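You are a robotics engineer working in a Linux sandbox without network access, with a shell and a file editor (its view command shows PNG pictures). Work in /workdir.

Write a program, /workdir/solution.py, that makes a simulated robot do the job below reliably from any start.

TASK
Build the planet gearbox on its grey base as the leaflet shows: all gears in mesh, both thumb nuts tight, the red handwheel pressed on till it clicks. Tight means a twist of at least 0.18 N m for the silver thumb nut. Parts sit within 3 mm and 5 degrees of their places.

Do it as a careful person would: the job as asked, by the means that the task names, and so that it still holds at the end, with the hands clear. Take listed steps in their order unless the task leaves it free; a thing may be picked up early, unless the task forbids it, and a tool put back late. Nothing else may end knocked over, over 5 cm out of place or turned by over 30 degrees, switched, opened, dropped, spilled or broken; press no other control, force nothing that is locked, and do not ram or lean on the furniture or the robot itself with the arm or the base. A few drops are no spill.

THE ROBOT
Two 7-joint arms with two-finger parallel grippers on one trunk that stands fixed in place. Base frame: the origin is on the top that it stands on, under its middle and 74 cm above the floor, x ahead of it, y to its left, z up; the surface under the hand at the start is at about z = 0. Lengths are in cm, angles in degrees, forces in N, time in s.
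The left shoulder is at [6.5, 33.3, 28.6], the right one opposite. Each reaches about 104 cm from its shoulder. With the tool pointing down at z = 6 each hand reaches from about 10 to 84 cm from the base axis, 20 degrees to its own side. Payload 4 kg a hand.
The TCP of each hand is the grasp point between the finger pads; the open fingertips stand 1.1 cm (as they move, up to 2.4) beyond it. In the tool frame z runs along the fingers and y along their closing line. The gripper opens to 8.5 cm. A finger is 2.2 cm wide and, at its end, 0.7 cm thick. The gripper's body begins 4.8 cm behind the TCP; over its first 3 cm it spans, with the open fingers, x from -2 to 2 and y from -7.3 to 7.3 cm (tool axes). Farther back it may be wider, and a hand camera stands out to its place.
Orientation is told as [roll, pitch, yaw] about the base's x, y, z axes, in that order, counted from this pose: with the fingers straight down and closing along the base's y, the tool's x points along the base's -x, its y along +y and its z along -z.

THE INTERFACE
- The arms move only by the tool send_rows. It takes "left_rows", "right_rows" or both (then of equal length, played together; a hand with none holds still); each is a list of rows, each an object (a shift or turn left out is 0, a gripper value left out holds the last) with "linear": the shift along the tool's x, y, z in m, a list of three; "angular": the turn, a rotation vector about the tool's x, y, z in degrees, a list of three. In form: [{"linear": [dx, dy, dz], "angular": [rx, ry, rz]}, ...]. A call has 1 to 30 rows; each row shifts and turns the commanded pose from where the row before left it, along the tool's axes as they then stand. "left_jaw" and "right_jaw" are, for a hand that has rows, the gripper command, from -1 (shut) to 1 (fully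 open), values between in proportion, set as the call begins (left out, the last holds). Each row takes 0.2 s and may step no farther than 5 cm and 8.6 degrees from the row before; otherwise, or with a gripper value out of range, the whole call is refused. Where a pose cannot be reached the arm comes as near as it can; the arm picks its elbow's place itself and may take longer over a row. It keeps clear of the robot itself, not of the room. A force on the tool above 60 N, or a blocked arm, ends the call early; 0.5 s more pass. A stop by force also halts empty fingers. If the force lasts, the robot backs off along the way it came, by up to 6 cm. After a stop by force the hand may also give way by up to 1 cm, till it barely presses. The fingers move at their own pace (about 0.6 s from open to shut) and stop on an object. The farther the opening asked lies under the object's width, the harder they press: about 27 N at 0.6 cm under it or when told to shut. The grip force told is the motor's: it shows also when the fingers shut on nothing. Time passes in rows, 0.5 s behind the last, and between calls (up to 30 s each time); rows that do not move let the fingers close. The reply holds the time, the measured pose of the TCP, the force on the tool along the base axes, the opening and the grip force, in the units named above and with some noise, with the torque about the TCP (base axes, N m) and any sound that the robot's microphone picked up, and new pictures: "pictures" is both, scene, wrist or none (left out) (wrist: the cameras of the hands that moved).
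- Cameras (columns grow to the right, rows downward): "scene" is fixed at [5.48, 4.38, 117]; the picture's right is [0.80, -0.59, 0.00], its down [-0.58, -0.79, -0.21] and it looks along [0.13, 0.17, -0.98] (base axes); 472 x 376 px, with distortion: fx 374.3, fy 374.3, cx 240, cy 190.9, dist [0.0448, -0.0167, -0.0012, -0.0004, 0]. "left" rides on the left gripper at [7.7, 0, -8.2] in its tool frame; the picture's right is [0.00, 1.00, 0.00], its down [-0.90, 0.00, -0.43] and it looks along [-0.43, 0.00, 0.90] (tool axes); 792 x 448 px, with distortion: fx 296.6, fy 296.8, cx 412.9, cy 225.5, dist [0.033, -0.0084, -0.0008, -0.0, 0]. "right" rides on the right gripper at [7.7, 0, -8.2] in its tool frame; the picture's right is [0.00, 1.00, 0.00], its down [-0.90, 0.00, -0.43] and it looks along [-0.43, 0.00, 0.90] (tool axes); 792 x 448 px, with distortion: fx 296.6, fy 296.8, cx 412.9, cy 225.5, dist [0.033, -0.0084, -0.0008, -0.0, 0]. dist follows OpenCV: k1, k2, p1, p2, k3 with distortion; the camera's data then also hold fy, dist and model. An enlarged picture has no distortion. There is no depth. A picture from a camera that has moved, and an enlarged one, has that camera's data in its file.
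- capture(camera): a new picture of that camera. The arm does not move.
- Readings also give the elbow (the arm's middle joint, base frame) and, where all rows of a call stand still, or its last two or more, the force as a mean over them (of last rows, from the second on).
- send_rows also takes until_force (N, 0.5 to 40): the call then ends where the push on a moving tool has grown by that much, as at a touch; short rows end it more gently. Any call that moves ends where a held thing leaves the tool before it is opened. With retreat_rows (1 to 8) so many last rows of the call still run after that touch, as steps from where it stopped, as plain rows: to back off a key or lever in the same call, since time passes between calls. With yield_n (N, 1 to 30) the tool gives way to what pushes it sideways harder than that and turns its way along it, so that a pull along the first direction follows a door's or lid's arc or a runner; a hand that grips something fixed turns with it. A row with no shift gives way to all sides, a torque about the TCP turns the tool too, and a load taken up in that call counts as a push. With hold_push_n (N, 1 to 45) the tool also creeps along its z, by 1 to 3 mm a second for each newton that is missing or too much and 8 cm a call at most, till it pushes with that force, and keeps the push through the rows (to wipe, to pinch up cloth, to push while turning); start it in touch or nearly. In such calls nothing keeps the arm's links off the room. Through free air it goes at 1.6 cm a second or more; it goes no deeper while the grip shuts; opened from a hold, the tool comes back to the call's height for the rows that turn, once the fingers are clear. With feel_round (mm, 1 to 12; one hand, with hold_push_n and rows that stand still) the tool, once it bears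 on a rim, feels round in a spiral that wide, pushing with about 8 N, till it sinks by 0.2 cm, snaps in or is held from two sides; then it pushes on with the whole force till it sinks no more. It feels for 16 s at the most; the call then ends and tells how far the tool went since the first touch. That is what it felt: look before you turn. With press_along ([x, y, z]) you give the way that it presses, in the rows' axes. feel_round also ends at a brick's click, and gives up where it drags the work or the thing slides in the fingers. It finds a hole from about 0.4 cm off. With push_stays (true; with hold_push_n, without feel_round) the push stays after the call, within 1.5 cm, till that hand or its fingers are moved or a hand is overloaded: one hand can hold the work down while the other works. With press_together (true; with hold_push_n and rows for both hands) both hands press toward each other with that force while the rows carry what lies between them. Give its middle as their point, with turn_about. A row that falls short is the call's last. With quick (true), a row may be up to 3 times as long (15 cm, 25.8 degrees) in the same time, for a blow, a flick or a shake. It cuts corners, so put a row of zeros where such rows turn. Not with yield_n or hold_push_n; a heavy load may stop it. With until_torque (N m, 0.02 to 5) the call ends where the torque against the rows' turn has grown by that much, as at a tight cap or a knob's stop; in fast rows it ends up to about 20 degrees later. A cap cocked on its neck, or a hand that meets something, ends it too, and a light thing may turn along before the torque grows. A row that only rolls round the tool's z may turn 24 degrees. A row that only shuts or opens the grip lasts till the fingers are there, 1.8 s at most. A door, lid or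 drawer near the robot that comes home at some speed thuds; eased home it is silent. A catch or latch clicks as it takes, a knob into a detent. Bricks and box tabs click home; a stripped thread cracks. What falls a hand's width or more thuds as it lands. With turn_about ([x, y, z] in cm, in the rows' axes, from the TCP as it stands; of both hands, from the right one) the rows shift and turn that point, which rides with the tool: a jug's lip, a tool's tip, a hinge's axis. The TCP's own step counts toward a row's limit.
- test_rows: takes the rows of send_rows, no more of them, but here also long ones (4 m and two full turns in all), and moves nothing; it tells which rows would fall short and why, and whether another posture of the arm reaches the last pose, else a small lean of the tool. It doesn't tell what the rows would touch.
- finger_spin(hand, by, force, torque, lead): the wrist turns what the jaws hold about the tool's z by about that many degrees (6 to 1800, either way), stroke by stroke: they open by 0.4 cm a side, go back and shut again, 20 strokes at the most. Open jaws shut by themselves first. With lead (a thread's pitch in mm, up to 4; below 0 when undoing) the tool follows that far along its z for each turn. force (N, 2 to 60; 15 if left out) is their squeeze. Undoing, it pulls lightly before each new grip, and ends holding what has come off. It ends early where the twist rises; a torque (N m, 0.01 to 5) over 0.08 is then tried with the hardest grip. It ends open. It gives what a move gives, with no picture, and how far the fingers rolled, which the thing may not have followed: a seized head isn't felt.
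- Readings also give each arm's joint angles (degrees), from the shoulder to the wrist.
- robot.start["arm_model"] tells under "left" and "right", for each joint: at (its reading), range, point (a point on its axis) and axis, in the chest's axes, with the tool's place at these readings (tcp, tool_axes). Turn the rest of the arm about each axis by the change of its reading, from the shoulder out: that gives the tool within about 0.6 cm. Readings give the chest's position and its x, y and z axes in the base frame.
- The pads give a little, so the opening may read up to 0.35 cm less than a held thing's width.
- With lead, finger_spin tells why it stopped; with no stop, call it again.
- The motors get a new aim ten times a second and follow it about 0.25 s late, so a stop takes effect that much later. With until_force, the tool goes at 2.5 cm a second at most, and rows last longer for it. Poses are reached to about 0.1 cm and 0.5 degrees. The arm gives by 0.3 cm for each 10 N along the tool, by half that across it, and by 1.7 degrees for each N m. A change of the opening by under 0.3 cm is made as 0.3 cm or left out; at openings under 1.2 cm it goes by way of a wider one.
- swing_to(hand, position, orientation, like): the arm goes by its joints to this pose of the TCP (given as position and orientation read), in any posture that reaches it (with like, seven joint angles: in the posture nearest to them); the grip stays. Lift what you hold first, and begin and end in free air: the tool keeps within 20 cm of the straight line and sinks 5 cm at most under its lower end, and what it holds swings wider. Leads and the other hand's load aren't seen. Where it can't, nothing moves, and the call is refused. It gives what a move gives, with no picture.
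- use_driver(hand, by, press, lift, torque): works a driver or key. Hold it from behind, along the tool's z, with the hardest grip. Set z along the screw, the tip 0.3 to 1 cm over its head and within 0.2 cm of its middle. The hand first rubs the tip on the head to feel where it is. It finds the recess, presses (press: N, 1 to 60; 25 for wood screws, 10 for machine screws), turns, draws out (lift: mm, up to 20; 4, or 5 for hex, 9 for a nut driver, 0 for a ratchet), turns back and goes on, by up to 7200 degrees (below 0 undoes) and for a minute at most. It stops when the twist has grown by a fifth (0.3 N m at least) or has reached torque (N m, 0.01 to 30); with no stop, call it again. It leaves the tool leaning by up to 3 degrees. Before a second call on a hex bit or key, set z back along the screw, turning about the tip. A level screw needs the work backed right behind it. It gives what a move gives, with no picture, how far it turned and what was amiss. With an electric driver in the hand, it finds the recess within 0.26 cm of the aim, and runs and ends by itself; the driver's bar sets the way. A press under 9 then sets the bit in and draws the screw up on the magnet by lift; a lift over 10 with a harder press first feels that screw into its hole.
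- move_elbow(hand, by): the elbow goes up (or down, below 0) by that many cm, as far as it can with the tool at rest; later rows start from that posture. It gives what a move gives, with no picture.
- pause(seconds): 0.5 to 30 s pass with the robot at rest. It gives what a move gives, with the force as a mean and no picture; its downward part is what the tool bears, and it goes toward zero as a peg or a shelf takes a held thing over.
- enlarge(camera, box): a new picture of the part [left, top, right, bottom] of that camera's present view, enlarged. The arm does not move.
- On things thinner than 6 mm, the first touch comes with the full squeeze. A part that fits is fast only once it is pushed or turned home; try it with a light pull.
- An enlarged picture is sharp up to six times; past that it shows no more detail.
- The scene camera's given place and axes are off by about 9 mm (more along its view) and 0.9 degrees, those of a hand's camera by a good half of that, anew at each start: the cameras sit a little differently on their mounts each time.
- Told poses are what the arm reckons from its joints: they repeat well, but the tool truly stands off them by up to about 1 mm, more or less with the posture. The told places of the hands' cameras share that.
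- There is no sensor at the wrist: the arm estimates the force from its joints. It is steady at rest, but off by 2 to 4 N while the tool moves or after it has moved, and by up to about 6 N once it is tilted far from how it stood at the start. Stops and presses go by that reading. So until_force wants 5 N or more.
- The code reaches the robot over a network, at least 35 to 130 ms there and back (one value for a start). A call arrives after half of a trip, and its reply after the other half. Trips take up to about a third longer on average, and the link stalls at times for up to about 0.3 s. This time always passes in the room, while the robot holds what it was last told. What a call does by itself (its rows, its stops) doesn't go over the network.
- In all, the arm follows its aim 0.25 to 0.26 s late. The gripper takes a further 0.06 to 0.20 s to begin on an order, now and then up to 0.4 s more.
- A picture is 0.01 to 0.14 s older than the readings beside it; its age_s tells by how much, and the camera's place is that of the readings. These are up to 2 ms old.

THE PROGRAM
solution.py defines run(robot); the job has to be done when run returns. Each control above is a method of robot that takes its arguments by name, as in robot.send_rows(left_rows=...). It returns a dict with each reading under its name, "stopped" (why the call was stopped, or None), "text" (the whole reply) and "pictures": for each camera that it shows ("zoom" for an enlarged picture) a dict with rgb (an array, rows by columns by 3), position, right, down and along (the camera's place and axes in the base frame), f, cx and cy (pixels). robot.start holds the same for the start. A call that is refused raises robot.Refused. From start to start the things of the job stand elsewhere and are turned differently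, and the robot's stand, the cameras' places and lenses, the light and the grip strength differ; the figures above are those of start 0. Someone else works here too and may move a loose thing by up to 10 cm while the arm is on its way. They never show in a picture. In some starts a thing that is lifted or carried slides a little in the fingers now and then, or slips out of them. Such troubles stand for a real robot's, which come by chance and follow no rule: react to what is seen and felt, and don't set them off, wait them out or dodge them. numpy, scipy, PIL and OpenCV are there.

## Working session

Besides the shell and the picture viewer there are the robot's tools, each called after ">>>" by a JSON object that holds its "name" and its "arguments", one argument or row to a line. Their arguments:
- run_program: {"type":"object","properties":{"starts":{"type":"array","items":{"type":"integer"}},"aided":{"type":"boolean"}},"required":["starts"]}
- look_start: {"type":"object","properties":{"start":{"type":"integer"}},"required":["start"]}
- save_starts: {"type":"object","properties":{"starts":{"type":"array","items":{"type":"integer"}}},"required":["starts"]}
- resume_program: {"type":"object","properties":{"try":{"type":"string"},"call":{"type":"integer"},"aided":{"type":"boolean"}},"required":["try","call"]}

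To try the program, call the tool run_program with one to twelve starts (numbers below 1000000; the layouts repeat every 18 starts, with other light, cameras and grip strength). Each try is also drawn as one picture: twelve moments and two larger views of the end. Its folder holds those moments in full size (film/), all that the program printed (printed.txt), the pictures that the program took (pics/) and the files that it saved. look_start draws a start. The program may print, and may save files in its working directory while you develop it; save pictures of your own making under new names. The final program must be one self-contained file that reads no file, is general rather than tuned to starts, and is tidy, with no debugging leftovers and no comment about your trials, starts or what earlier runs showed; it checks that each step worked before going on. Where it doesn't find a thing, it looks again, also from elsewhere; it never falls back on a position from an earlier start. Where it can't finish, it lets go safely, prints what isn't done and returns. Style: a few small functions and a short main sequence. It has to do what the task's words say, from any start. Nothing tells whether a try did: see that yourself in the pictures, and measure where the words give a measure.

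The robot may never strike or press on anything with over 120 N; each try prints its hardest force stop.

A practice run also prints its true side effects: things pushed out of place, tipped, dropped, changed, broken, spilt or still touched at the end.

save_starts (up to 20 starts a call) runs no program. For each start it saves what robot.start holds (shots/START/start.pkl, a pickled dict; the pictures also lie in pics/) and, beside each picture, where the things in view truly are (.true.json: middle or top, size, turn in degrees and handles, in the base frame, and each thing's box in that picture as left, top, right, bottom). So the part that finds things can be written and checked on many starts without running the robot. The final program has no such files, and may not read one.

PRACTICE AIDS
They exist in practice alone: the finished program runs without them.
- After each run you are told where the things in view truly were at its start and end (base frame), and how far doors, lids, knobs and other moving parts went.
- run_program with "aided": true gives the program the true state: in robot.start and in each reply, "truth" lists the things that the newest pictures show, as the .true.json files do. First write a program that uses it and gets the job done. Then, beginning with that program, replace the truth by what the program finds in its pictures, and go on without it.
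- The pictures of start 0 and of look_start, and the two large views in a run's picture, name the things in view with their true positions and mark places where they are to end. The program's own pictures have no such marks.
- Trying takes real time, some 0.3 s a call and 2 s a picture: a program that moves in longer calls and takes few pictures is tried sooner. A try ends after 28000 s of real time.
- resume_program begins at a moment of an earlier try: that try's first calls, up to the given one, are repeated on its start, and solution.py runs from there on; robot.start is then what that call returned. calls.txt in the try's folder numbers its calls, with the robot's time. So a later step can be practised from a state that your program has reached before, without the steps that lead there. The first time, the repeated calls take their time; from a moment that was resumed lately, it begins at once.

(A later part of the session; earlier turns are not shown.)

View /tmp/sc0.png

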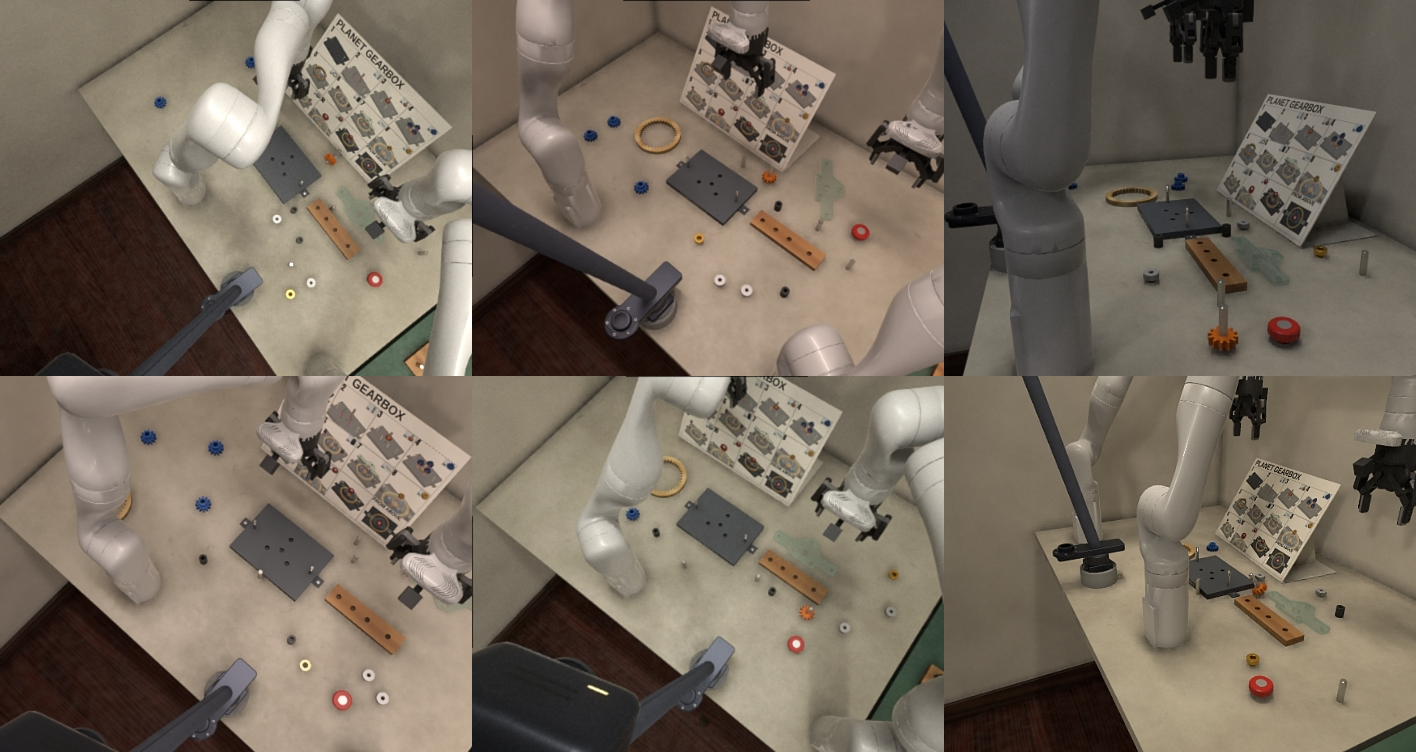

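View /tmp/sc1.png

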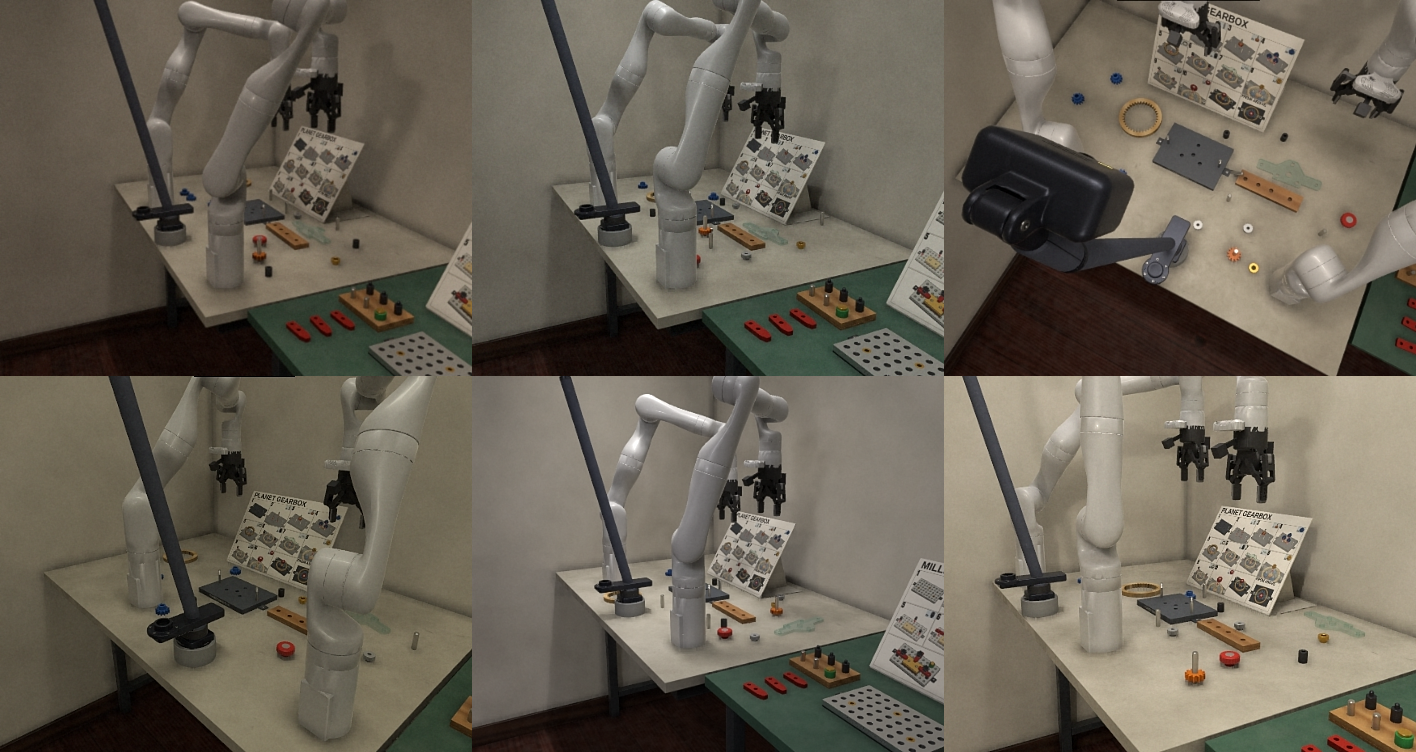

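View /tmp/sc2.png

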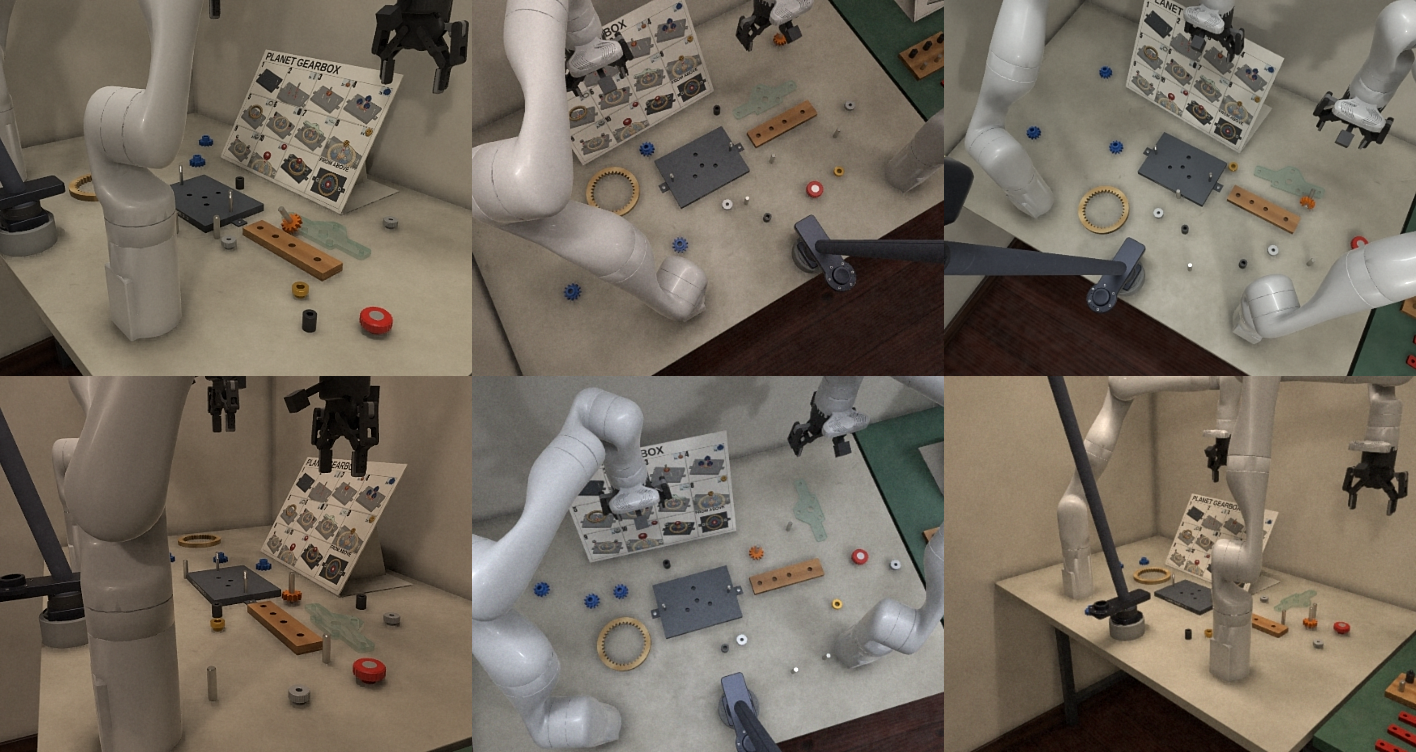

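```bash
cd /workdir; cat > solution.py <<'E'
import numpy as np, pickle
from scipy.spatial.transform import Rotation as Rot
from PIL import Image
R0=np.diag([-1.,1,-1])
def pose(r,h):
    return np.array(r[h+'_position'],float), Rot.from_euler('xyz',r[h+'_orientation'],degrees=True).as_matrix()@R0
def run(robot):
    r=robot.start
    print({k:v for k,v in r.items() if k in('truth',)})
    print([m for m in dir(robot) if not m.startswith('_')])
    # leaflet by scene cam
    def mv(h,p,R,**kw):
        nonlocal r
        p0,Ra=pose(r,h)
        rv=Rot.from_matrix(Ra.T@R).as_rotvec()
        n=int(max(1,np.ceil(np.linalg.norm(p-p0)/4),np.ceil(np.degrees(np.linalg.norm(rv))/8)))
        rows=[]
        for i in range(n):
            Ri=Ra@Rot.from_rotvec(rv*i/n).as_matrix()
            rows.append(dict(linear=list(Ri.T@(p-p0)/n/100),angular=list(np.degrees(rv)/n)))
        r=robot.send_rows(**{h+'_rows':rows},**kw)
        print(r['text'])
    mv('left',np.array([30,50,35.]),R0)
    R=Rot.from_euler('xyz',[0,-40,0],degrees=True).as_matrix()@R0
    mv('right',np.array([33,20.8,22.]),R,pictures='wrist')
    p=r['pictures']['right']; print({a:b for a,b in p.items() if a!='rgb'})
    for b in ([200,0,420,130],[400,0,620,130],[200,110,420,240],[400,110,620,240],[200,200,420,330],[400,200,620,330]):
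        z=robot.enlarge(camera='right',box=b)
        print(z['text'])
        p=z['pictures']['zoom']; print({a:(b if a!='rgb' else b.shape) for a,b in p.items()})
E
```

```text
(no output)
```

>>> {"name": "run_program", "arguments": {
  "starts": [1],
  "aided": true
}}

```text
start 1: the program ran to its end; ended at 9 s after 8 calls; force stops 0; side effects: none; picture: runs/002_start1/film.png
truly, at the start (base frame, cm): steel axle middle [37.9, -28.8, 2.3], turned 49.0 degrees; blue planet gear middle [24.1, 52.1, 1.2], turned -130.0 degrees; steel axle middle [42.3, -17.3, 2.3], turned -113.0 degrees; blue planet gear middle [21.0, 26.8, 1.2], turned -150.0 degrees; steel axle middle [45.8, 10.2, 2.3], turned -43.0 degrees; blue planet gear middle [32.6, 51.2, 1.2], turned 13.0 degrees; orange sun gear middle [46.7, 1.7, 3.3], turned -12.0 degrees; plywood ring gear middle [37.7, 36.9, 0.7], turned 161.0 degrees; clear bridge plate middle [55.3, -13.0, 0.5], turned -148.0 degrees; black spacer middle [22.3, -20.7, 1.3], turned 170.0 degrees; black spacer middle [40.7, -5.6, 1.3], turned -117.0 degrees; brass collar bush middle [19.5, 3.9, 0.9], turned -29.0 degrees; silver thumb nut middle [16.7, -13.7, 0.9], turned -127.0 degrees; silver thumb nut middle [14.5, -7.3, 0.9], turned 103.0 degrees; red handwheel middle [47.9, -26.2, 1.2], turned -21.0 degrees; gearbox leaflet middle [61.6, 20.8, 13.3], turned -92.0 degrees
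truly, at the end (base frame, cm): steel axle middle [37.9, -28.8, 2.3], turned 49.0 degrees; blue planet gear middle [24.1, 52.1, 1.2], turned -130.0 degrees; steel axle middle [42.3, -17.3, 2.3], turned -113.0 degrees; blue planet gear middle [21.0, 26.8, 1.2], turned -150.0 degrees; steel axle middle [45.8, 10.2, 2.3], turned -43.0 degrees; blue planet gear middle [32.6, 51.2, 1.2], turned 13.0 degrees; orange sun gear middle [46.7, 1.7, 3.3], turned -12.0 degrees; plywood ring gear middle [37.7, 36.9, 0.7], turned 161.0 degrees; clear bridge plate middle [55.3, -13.0, 0.5], turned -148.0 degrees; black spacer middle [22.3, -20.7, 1.3], turned 170.0 degrees; black spacer middle [40.7, -5.6, 1.3], turned -117.0 degrees; brass collar bush middle [19.5, 3.9, 0.9], turned -29.0 degrees; silver thumb nut middle [16.7, -13.7, 0.9], turned -127.0 degrees; silver thumb nut middle [14.5, -7.3, 0.9], turned 103.0 degrees; red handwheel middle [47.9, -26.2, 1.2], turned -21.0 degrees; gearbox leaflet middle [61.6, 20.8, 13.3], turned -92.0 degrees
rce: [0.0, 2.1, -0.9]
right_wrist_torque: [-0.4, 0.06, -0.38]
right_finger_gap: 8.53
right_grip_force: 0.1
right_joint angles: [60.9, 46.5, -41.0, 78.4, 70.0, 81.6, 63.6]
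right_elbow: [21.29, -6.9, 57.9]
right joints allow a turn about the tool's z of: [250.0, -110.0]
chest position: [0.01, 0.01, 28.59]
chest axes: [[1.0, 0.0, 0.0], [0.0, 1.0, 0.0], [0.0, 0.0, 1.0]]
{'position': array([21.87, 20.9 , 23.2 ]), 'right': array([-0.0013,  1.    , -0.006 ]), 'down': array([0.4158, 0.006 , 0.9095]), 'along': array([ 0.9095, -0.0012, -0.4158]), 'f': 296.6, 'cx': 412.9, 'cy': 225.5, 'fy': 296.8, 'dist': array([ 0.033 , -0.0084, -0.0008, -0.    ,  0.    ]), 'model': 'radial', 'age_s': 0.033}
3.50 times; it has an f, cx and cy of its own
{'position': array([21.87, 20.92, 23.21]), 'right': array([-4.0e-04,  1.0e+00, -4.5e-03]), 'down': array([0.4142, 0.0043, 0.9102]), 'along': array([ 0.9102, -0.0014, -0.4142]), 'f': 1037.5, 'cx': 749.6, 'cy': 774.6, 'age_s': 0.037, 'rgb': (447, 792, 3)}
3.50 times; it has an f, cx and cy of its own
{'position': array([21.9 , 20.93, 23.21]), 'right': array([-4.0e-04,  1.0e+00, -3.6e-03]), 'down': array([0.4136, 0.0034, 0.9105]), 'along': array([ 0.9105, -0.0012, -0.4136]), 'f': 1038.2, 'cx': 62.0, 'cy': 775.1, 'age_s': 0.03, 'rgb': (447, 792, 3)}
3.46 times; it has an f, cx and cy of its own
{'position': array([21.87, 20.94, 23.19]), 'right': array([-9.e-04,  1.e+00, -3.e-03]), 'down': array([0.4135, 0.0031, 0.9105]), 'along': array([ 9.105e-01, -4.000e-04, -4.135e-01]), 'f': 1025.8, 'cx': 746.6, 'cy': 396.8, 'age_s': 0.033, 'rgb': (447, 792, 3)}
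3.46 times; it has an f, cx and cy of its own
{'position': array([21.86, 20.93, 23.17]), 'right': array([-0.0014,  1.    , -0.0029]), 'down': array([0.4134, 0.0033, 0.9106]), 'along': array([ 0.9106,  0.    , -0.4134]), 'f': 1025.8, 'cx': 65.0, 'cy': 396.8, 'age_s': 0.036, 'rgb': (447, 792, 3)}
3.45 times; it has an f, cx and cy of its own
{'position': array([21.86, 20.92, 23.16]), 'right': array([-0.0017,  1.    , -0.0029]), 'down': array([0.4134, 0.0033, 0.9106]), 'along': array([ 9.106e-01,  3.000e-04, -4.134e-01]), 'f': 1023.8, 'cx': 745.8, 'cy': 87.7, 'age_s': 0.039, 'rgb': (447, 792, 3)}
3.45 times; it has an f, cx and cy of its own
{'position': array([21.87, 20.91, 23.15]), 'right': array([-0.0018,  1.    , -0.0029]), 'down': array([0.4134, 0.0034, 0.9106]), 'along': array([ 9.106e-01,  4.000e-04, -4.134e-01]), 'f': 1023.8, 'cx': 65.6, 'cy': 87.7, 'age_s': 0.043, 'rgb': (447, 792, 3)}
```

```bash
cd /workdir; ls -R runs | head -60; cat runs/002_start1/calls.txt; head -c 5000 runs/002_start1/printed.txt; python3 -c "
from PIL import Image
import glob
fs=sorted(glob.glob('runs/002_start1/pics/*zoom*.png'))
W=Image.new('RGB',(792*2,447*3))
for i,f in enumerate(fs): W.paste(Image.open(f),((i%2)*792,(i//2)*447))
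W.save('/tmp/a.png')"
```

```text
runs:
002_start1

runs/002_start1:
calls.txt
film
film.png
pics
printed.txt
solution.py

runs/002_start1/film:
00_0s.png
01_0s.png
02_0s.png
03_5s.png
04_5s.png
05_5s.png
06_5s.png
07_5s.png
08_5s.png
09_9s.png
10_9s.png
11_9s.png

runs/002_start1/pics:
000_left.json
000_left.png
000_right.json
000_right.png
000_scene.json
000_scene.png
003_right.json
003_right.png
004_zoom.json
004_zoom.png
005_zoom.json
005_zoom.png
006_zoom.json
006_zoom.png
007_zoom.json
007_zoom.png
008_zoom.json
008_zoom.png
009_zoom.json
009_zoom.png
1 5.2 s send_rows
2 8.3 s send_rows
3 8.4 s enlarge
4 8.5 s enlarge
5 8.6 s enlarge
6 8.6 s enlarge
7 8.7 s enlarge
8 8.8 s enlarge
{'truth': [{'name': 'steel axle', 'centre': [37.9, -28.8, 2.3], 'size': [1.2, 1.2, 4.6], 'yaw': 49.0, 'tilt': 0, 'foot_top_z': [0.0, 4.6]}, {'name': 'blue planet gear', 'centre': [24.1, 52.1, 1.2], 'size': [4.1, 4.1, 2.4], 'yaw': -130.0, 'tilt': 0, 'foot_top_z': [0.0, 2.4]}, {'name': 'steel axle', 'centre': [42.3, -17.3, 2.3], 'size': [1.2, 1.2, 4.6], 'yaw': -113.0, 'tilt': 0, 'foot_top_z': [0.0, 4.6]}, {'name': 'blue planet gear', 'centre': [21.0, 26.8, 1.2], 'size': [4.1, 4.1, 2.4], 'yaw': -150.0, 'tilt': 0, 'foot_top_z': [0.0, 2.4]}, {'name': 'steel axle', 'centre': [45.8, 10.2, 2.3], 'size': [1.2, 1.2, 4.6], 'yaw': -43.0, 'tilt': 0, 'foot_top_z': [0.0, 4.6]}, {'name': 'blue planet gear', 'centre': [32.6, 51.2, 1.2], 'size': [4.1, 4.1, 2.4], 'yaw': 13.0, 'tilt': 0, 'foot_top_z': [0.0, 2.4]}, {'name': 'orange sun gear', 'centre': [46.7, 1.7, 3.3], 'size': [4.1, 4.1, 6.5], 'yaw': -12.0, 'tilt': 0, 'foot_top_z': [0.0, 6.5]}, {'name': 'plywood ring gear', 'centre': [37.7, 36.9, 0.7], 'size': [13.8, 13.6, 1.4], 'yaw': 161.0, 'tilt': 0, 'foot_top_z': [0.0, 1.4]}, {'name': 'clear bridge plate',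 'centre': [55.3, -13.0, 0.5], 'size': [20.2, 7.8, 0.9], 'yaw': -148.0, 'tilt': 0, 'foot_top_z': [0.0, 0.9]}, {'name': 'black spacer', 'centre': [22.3, -20.7, 1.3], 'size': [2.0, 2.0, 2.5], 'yaw': 170.0, 'tilt': 0, 'foot_top_z': [0.0, 2.5]}, {'name': 'black spacer', 'centre': [40.7, -5.6, 1.3], 'size': [2.0, 2.0, 2.5], 'yaw': -117.0, 'tilt': 0, 'foot_top_z': [0.0, 2.5]}, {'name': 'brass collar bush', 'centre': [19.5, 3.9, 0.9], 'size': [2.6, 2.6, 1.7], 'yaw': -29.0, 'tilt': 0, 'foot_top_z': [0.0, 1.7]}, {'name': 'silver thumb nut', 'centre': [16.7, -13.7, 0.9], 'size': [2.7, 2.7, 1.7], 'yaw': -127.0, 'tilt': 0, 'foot_top_z': [0.0, 1.7]}, {'name': 'silver thumb nut', 'centre': [14.5, -7.3, 0.9], 'size': [2.7, 2.7, 1.7], 'yaw': 103.0, 'tilt': 0, 'foot_top_z': [0.0, 1.7]}, {'name': 'red handwheel', 'centre': [47.9, -26.2, 1.2], 'size': [4.2, 4.2, 2.4], 'yaw': -21.0, 'tilt': 0, 'foot_top_z': [0.0, 2.4]}, {'name': 'gearbox leaflet', 'centre': [61.6, 20.8, 13.3], 'size': [42.0, 19.3, 26.5], 'yaw': -92.0, 'tilt': 0, 'foot_top_z': [0.0, 26.5]}]}
['Refused', 'start']
t: 5.2
left_position: [30.17, 49.97, 35.04]
left_orientation: [0.0, 0.0, -0.1]
left_wrist_force: [0.0, -0.8, -1.0]
left_wrist_torque: [0.32, -0.08, -0.16]
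left_finger_gap: 8.53
left_grip_force: 0.0
left_joint angles: [-95.7, 43.9, -117.5, 99.3, 38.8, 101.6, 159.1]
left_elbow: [1.69, 61.5, 59.3]
right_position: [48.21, -25.13, 26.91]
right_orientation: [0.0, 0.0, -0.1]
right_wrist_force: [0.1, 0.4, 0.0]
right_wrist_torque: [-0.05, 0.01, 0.0]
right_finger_gap: 8.53
right_grip_force: 0.1
right_joint angles: [-31.3, 34.2, -69.1, 89.8, 32.4, 78.6, 138.9]
right_elbow: [25.29, -45.79, 63.69]
left joints allow a turn about the tool's z of: [30.0, -360.0]
chest position: [0.01, 0.01, 28.59]
chest axes: [[1.0, 0.0, 0.0], [0.0, 1.0, 0.0], [0.0, 0.0, 1.0]]
t: 8.3
left_position: [30.16, 49.96, 35.06]
left_orientation: [0.0, 0.0, 0.0]
left_wrist_force: [0.0, -0.9, -0.9]
left_wrist_torque: [0.34, -0.07, -0.16]
left_finger_gap: 8.53
left_grip_force: 0.1
left_joint angles: [-95.7, 43.8, -117.5, 99.3, 38.8, 101.6, 159.1]
left_elbow: [1.72, 61.41, 59.29]
right_position: [32.95, 20.74, 21.93]
right_orientation: [-0.3, -40.0, 0.3]
right_wrist_force: [0.0, 2.1, -0.9]
right_wrist_torque: [-0.4, 0.06, -0.38]
right_finger_gap: 8.53
right_grip_force: 0.1
right_joint angles: [60.9, 46.5, -41.0, 78.4, 70.0, 81.6, 63.6]
right_elbow: [21.29, -6.9, 57.9]
right joints allow a turn about the tool's z of: [250.0, -110.0]
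chest position: [0.01, 0.01, 28.59]
chest axes: [[1.0, 0.0, 0.0], [0.0, 1.0, 0.0], [0.0, 0.0, 1.0]]
{'position': array([21.87, 20.9 , 23.2 ]), 'right': array([-0.0013,  1.    , -0.006 ]), 'down': array([0.4158, 0.006 , 0.9095]), 'along': array([ 0.9095, -0.0012, -0.4158]), 'f': 296.6, 'cx': 412.9, 'cy': 225.5, 'fy': 296.8, 'dist': array([ 0.033 , -0.0084, -0.0008, -0.    ,  0.    ]), 'model': 'radial', 'age_s': 0.033}
3.50 times; it has an f, cx and cy of its own
{'position': array([21.87, 20.92, 23.21]), 'right': array([-4.0e-04,  1.0e+00, -4.5e-03]), 'down': array([0.4142, 0.0043, 0.9102]), 'along': array([ 0.9102, -0.0014, -0.4142]), 'f': 1037.5, 'cx': 749.6, 'cy': 774.6, 'age_s': 0.037, 'rgb': (447, 792, 3)}
3.50 times; it has an f, cx and cy of its own
{'position': array([21.9 , 20.93, 23.21]), 'right': array([-4.0e-04,  1.0e+00, -3.6e-03]), 'down': array([0.4136, 0.0034, 0.9105]), 'along': array([ 0.9105, -0.0012, -0.4136]), 'f': 1038.2, 'cx': 62.0, 'cy': 775.1, 'age_s': 0.03, 'rgb': (447, 792, 3)}
3.46 times; it has an f, cx and cy of its own
{'position': array([21.87, 20.94, 23.19]), 'right': array([-9.e-04,  1.e+00, -3.e-03]), 'down': array([0.4135, 0.0031, 0.9105]), 'along': array([ 9.105e-01, -4.000e-04, -4.135e-01]), 'f': 1025.8, 'cx': 746.6, 'cy': 396.8, 'age_s': 0.033, 'rgb': (447, 792, 3)}
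3.46 times; it has an f, cx and cy of its own
{'position': array([21.86, 20.93, 2
```

View /tmp/a.png

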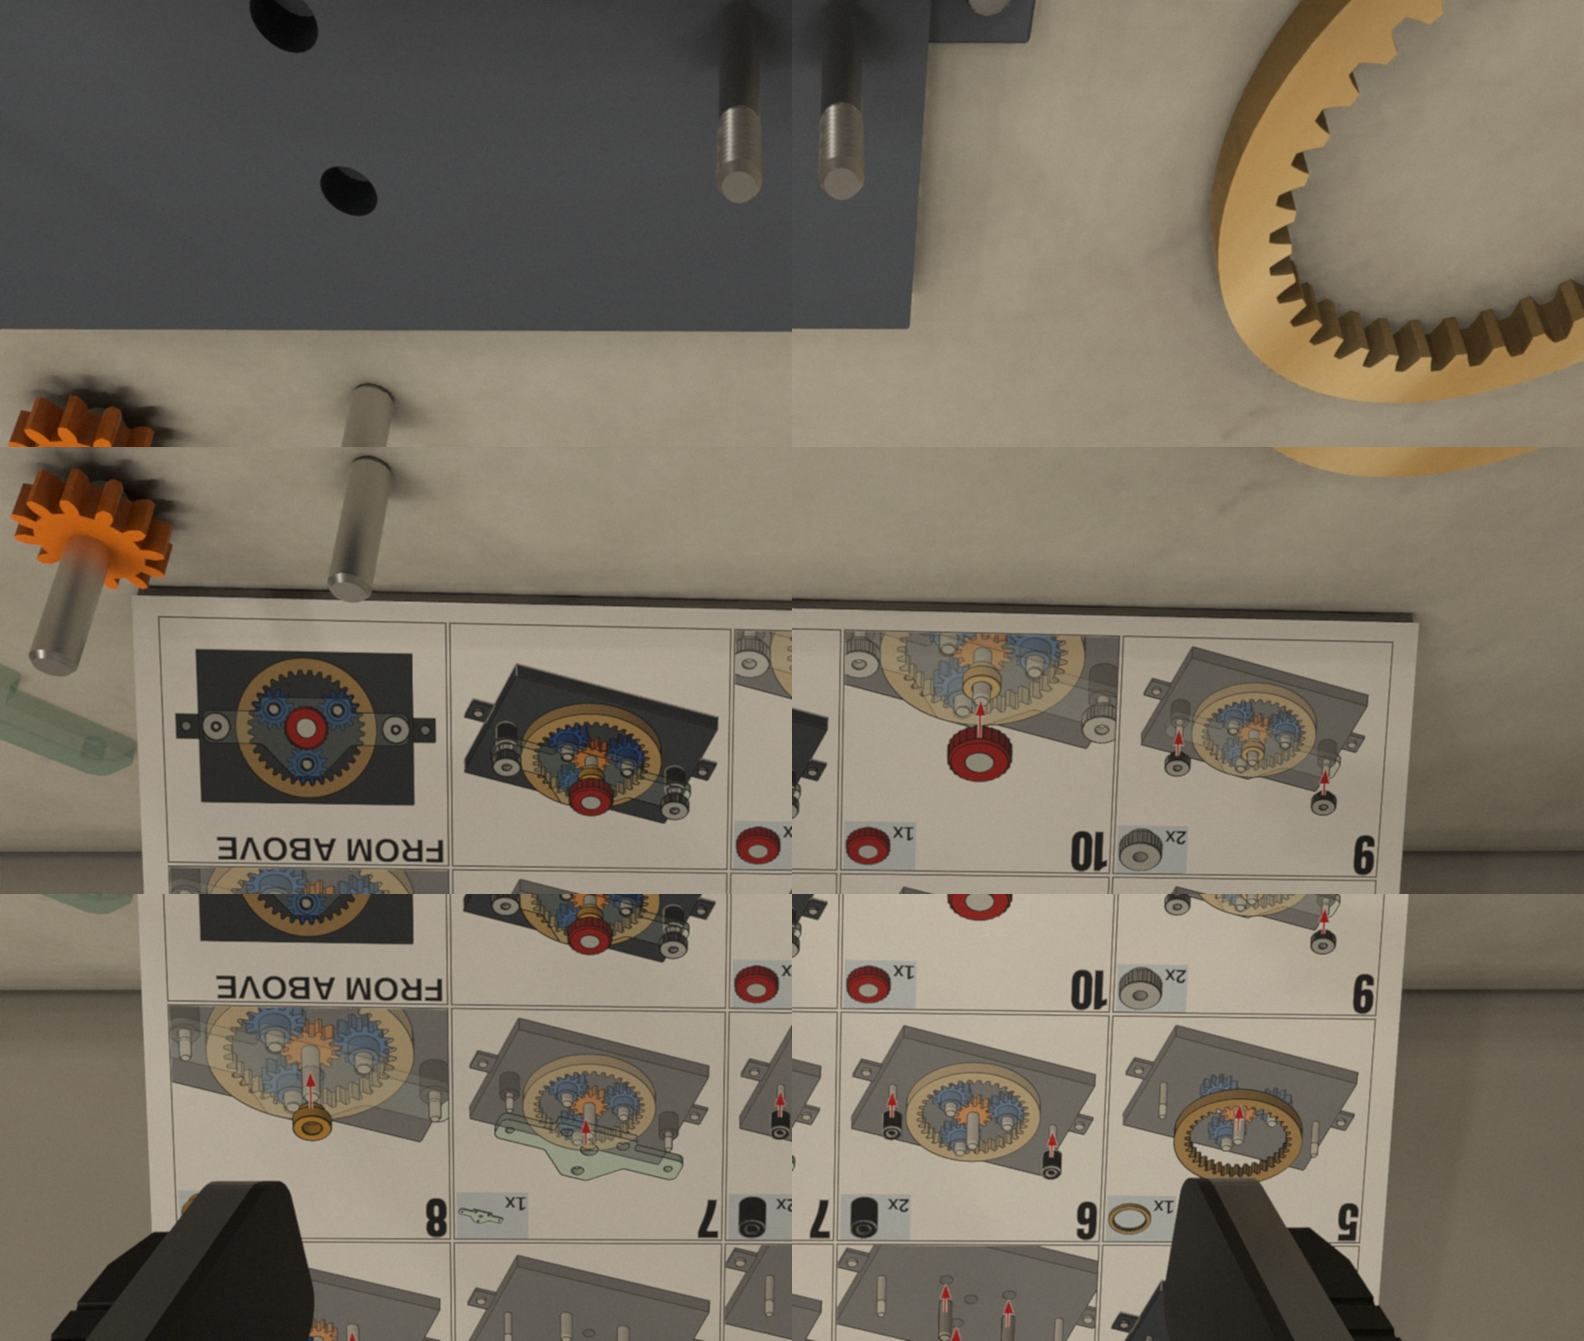

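View /workdir/runs/002_start1/film.png

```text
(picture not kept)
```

```bash
cd /workdir; mkdir -p dev; cat > dev/lib0.py <<'E'
import numpy as np, pickle
from scipy.spatial.transform import Rotation as Rot
from PIL import Image
R0=np.diag([-1.,1,-1])
def E(r=0,p=0,y=0): return Rot.from_euler('xyz',[r,p,y],degrees=True).as_matrix()@R0
class B:
    def __init__(s,robot): s.robot=robot; s.r=robot.start; s.n=0
    def pose(s,h): return np.array(s.r[h+'_position'],float), E(*s.r[h+'_orientation'])
    def mv(s,h,p,R,step=4,**kw):
        p=np.array(p,float)
        p0,Ra=s.pose(h)
        rv=Rot.from_matrix(Ra.T@R).as_rotvec()
        n=int(max(1,np.ceil(np.linalg.norm(p-p0)/step),np.ceil(np.degrees(np.linalg.norm(rv))/8)))
        rows=[]
        for i in range(n):
            Ri=Ra@Rot.from_rotvec(rv*i/n).as_matrix()
            rows.append(dict(linear=list(Ri.T@(p-p0)/n/100),angular=list(np.degrees(rv)/n)))
        rows+= [{}]*2 if 'until_force' not in kw and n<29 else []
        s.r=s.robot.send_rows(**{h+'_rows':rows},**kw)
        print(h,s.r['t'],s.r[h+'_position'],s.r[h+'_orientation'],s.r[h+'_wrist_force'],s.r[h+'_finger_gap'],s.r['stopped'],s.r[h+'_joint angles'])
        return s.r
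    def proj(s,h,P):
        p,R=s.pose(h)
        C=p+R@np.array([7.7,0,-8.2]); d=R.T@(np.array(P)-C)
        x=d[1];y=d@[-.9024,0,-.431];z=d@[-.431,0,.9024]
        return np.array([412.9+296.6*x/z,225.5+296.6*y/z]),z
    def zoom(s,h,P,size,name):
        (u,v),z=s.proj(h,P); w=max(size*296.6/z,75)/2
        z=s.robot.enlarge(camera=h,box=[int(max(0,u-w*1.768)),int(max(0,v-w)),int(min(792,u+w*1.768)),int(min(448,v+w))])
        pic=z['pictures']['zoom']; pickle.dump(pic,open(name+'.pkl','wb')); Image.fromarray(pic['rgb']).save(name+'.png')
        return pic
E
cat dev/lib0.py > solution.py; cat >> solution.py <<'E'
def run(robot):
    b=B(robot)
    b.mv('left',[40,48,35.],E())
    b.mv('right',[36,20.8,33.],E(0,-38,0),pictures='wrist')
    for i,(x,z) in enumerate([(62.5,19),(58.5,11.5),(54.5,4.5)]):
        for j,y in enumerate([30.8,10.8]):
            b.zoom('right',[x,y,z],11.5,f'leaf{i}{j}')
    b.mv('right',[30,0,22.],E(0,-30,0),pictures='wrist')
    for t in robot.start['truth']:
        if t['centre'][1]<12 and t['centre'][0]>35:
            b.zoom('right',t['centre'],max(t['size'])*1.3,'obl_'+t['name'].replace(' ','_')+str(t['centre'][0]))
E
```

```text
(no output)
```

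>>> {"name": "run_program", "arguments": {
  "starts": [1],
  "aided": true
}}

```text
start 1: the program ran to its end; ended at 13 s after 16 calls; force stops 0; side effects: none; picture: runs/003_start1/film.png
truly, at the start (base frame, cm): steel axle middle [37.9, -28.8, 2.3], turned 49.0 degrees; blue planet gear middle [24.1, 52.1, 1.2], turned -130.0 degrees; steel axle middle [42.3, -17.3, 2.3], turned -113.0 degrees; blue planet gear middle [21.0, 26.8, 1.2], turned -150.0 degrees; steel axle middle [45.8, 10.2, 2.3], turned -43.0 degrees; blue planet gear middle [32.6, 51.2, 1.2], turned 13.0 degrees; orange sun gear middle [46.7, 1.7, 3.3], turned -12.0 degrees; plywood ring gear middle [37.7, 36.9, 0.7], turned 161.0 degrees; clear bridge plate middle [55.3, -13.0, 0.5], turned -148.0 degrees; black spacer middle [22.3, -20.7, 1.3], turned 170.0 degrees; black spacer middle [40.7, -5.6, 1.3], turned -117.0 degrees; brass collar bush middle [19.5, 3.9, 0.9], turned -29.0 degrees; silver thumb nut middle [16.7, -13.7, 0.9], turned -127.0 degrees; silver thumb nut middle [14.5, -7.3, 0.9], turned 103.0 degrees; red handwheel middle [47.9, -26.2, 1.2], turned -21.0 degrees; gearbox leaflet middle [61.6, 20.8, 13.3], turned -92.0 degrees
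truly, at the end (base frame, cm): steel axle middle [37.9, -28.8, 2.3], turned 49.0 degrees; blue planet gear middle [24.1, 52.1, 1.2], turned -130.0 degrees; steel axle middle [42.3, -17.3, 2.3], turned -113.0 degrees; blue planet gear middle [21.0, 26.8, 1.2], turned -150.0 degrees; steel axle middle [45.8, 10.2, 2.3], turned -43.0 degrees; blue planet gear middle [32.6, 51.2, 1.2], turned 13.0 degrees; orange sun gear middle [46.7, 1.7, 3.3], turned -12.0 degrees; plywood ring gear middle [37.7, 36.9, 0.7], turned 161.0 degrees; clear bridge plate middle [55.3, -13.0, 0.5], turned -148.0 degrees; black spacer middle [22.3, -20.7, 1.3], turned 170.0 degrees; black spacer middle [40.7, -5.6, 1.3], turned -117.0 degrees; brass collar bush middle [19.5, 3.9, 0.9], turned -29.0 degrees; silver thumb nut middle [16.7, -13.7, 0.9], turned -127.0 degrees; silver thumb nut middle [14.5, -7.3, 0.9], turned 103.0 degrees; red handwheel middle [47.9, -26.2, 1.2], turned -21.0 degrees; axle holder middle [34.3, -13.0, 0.8], turned -90.0 degrees
left 3.5 [39.94, 48.08, 35.03] [0.0, 0.0, 0.0] [-0.8, -1.0, -0.3] 8.53 None [-78.3, 26.8, -83.1, 88.0, 26.5, 88.7, 175.4]
right 6.9 [35.96, 20.85, 33.01] [0.2, -38.1, -0.1] [-0.2, 2.6, 0.0] 8.53 None [57.2, 41.7, -45.5, 64.7, 66.1, 89.9, 80.3]
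right 11.1 [30.01, -0.08, 22.06] [-0.2, -30.2, 0.2] [1.8, 3.6, 1.1] 8.53 None [33.3, 23.4, -55.3, 115.4, 57.2, 64.1, 61.3]
```

```bash
cd /workdir; ls runs/003_start1; cat > dev/mont.py <<'E'
import sys
from PIL import Image, ImageDraw
def mont(fs,cols,out,rot=0,scale=1,label=True):
    ims=[Image.open(f).convert('RGB').rotate(rot) for f in fs]
    ims=[i.resize((int(i.width*scale),int(i.height*scale)),Image.LANCZOS) for i in ims]
    w=max(i.width for i in ims);h=max(i.height for i in ims)
    W=Image.new('RGB',(w*cols,h*((len(ims)+cols-1)//cols)))
    for i,m in enumerate(ims):
        if label: ImageDraw.Draw(m).text((3,3),'/'.join(fs[i].split('/')[-2:]),fill=(255,255,0))
        W.paste(m,((i%cols)*w,(i//cols)*h))
    W.save(out)
if __name__=='__main__':
    mont(sys.argv[5:],int(sys.argv[2]),sys.argv[1],int(sys.argv[3]),float(sys.argv[4]))
E
python3 dev/mont.py /tmp/a.png 2 180 1 runs/003_start1/leaf*.png;python3 dev/mont.py /tmp/b.png 2 180 1 runs/003_start1/obl*.png
```

```text
calls.txt
film
film.png
leaf00.pkl
leaf00.png
leaf01.pkl
leaf01.png
leaf10.pkl
leaf10.png
leaf11.pkl
leaf11.png
leaf20.pkl
leaf20.png
leaf21.pkl
leaf21.png
obl_black_spacer40.7.pkl
obl_black_spacer40.7.png
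obl_clear_bridge_plate55.3.pkl
obl_clear_bridge_plate55.3.png
obl_orange_sun_gear46.7.pkl
obl_orange_sun_gear46.7.png
obl_red_handwheel47.9.pkl
obl_red_handwheel47.9.png
obl_steel_axle37.9.pkl
obl_steel_axle37.9.png
obl_steel_axle42.3.pkl
obl_steel_axle42.3.png
obl_steel_axle45.8.pkl
obl_steel_axle45.8.png
pics
printed.txt
solution.py
```

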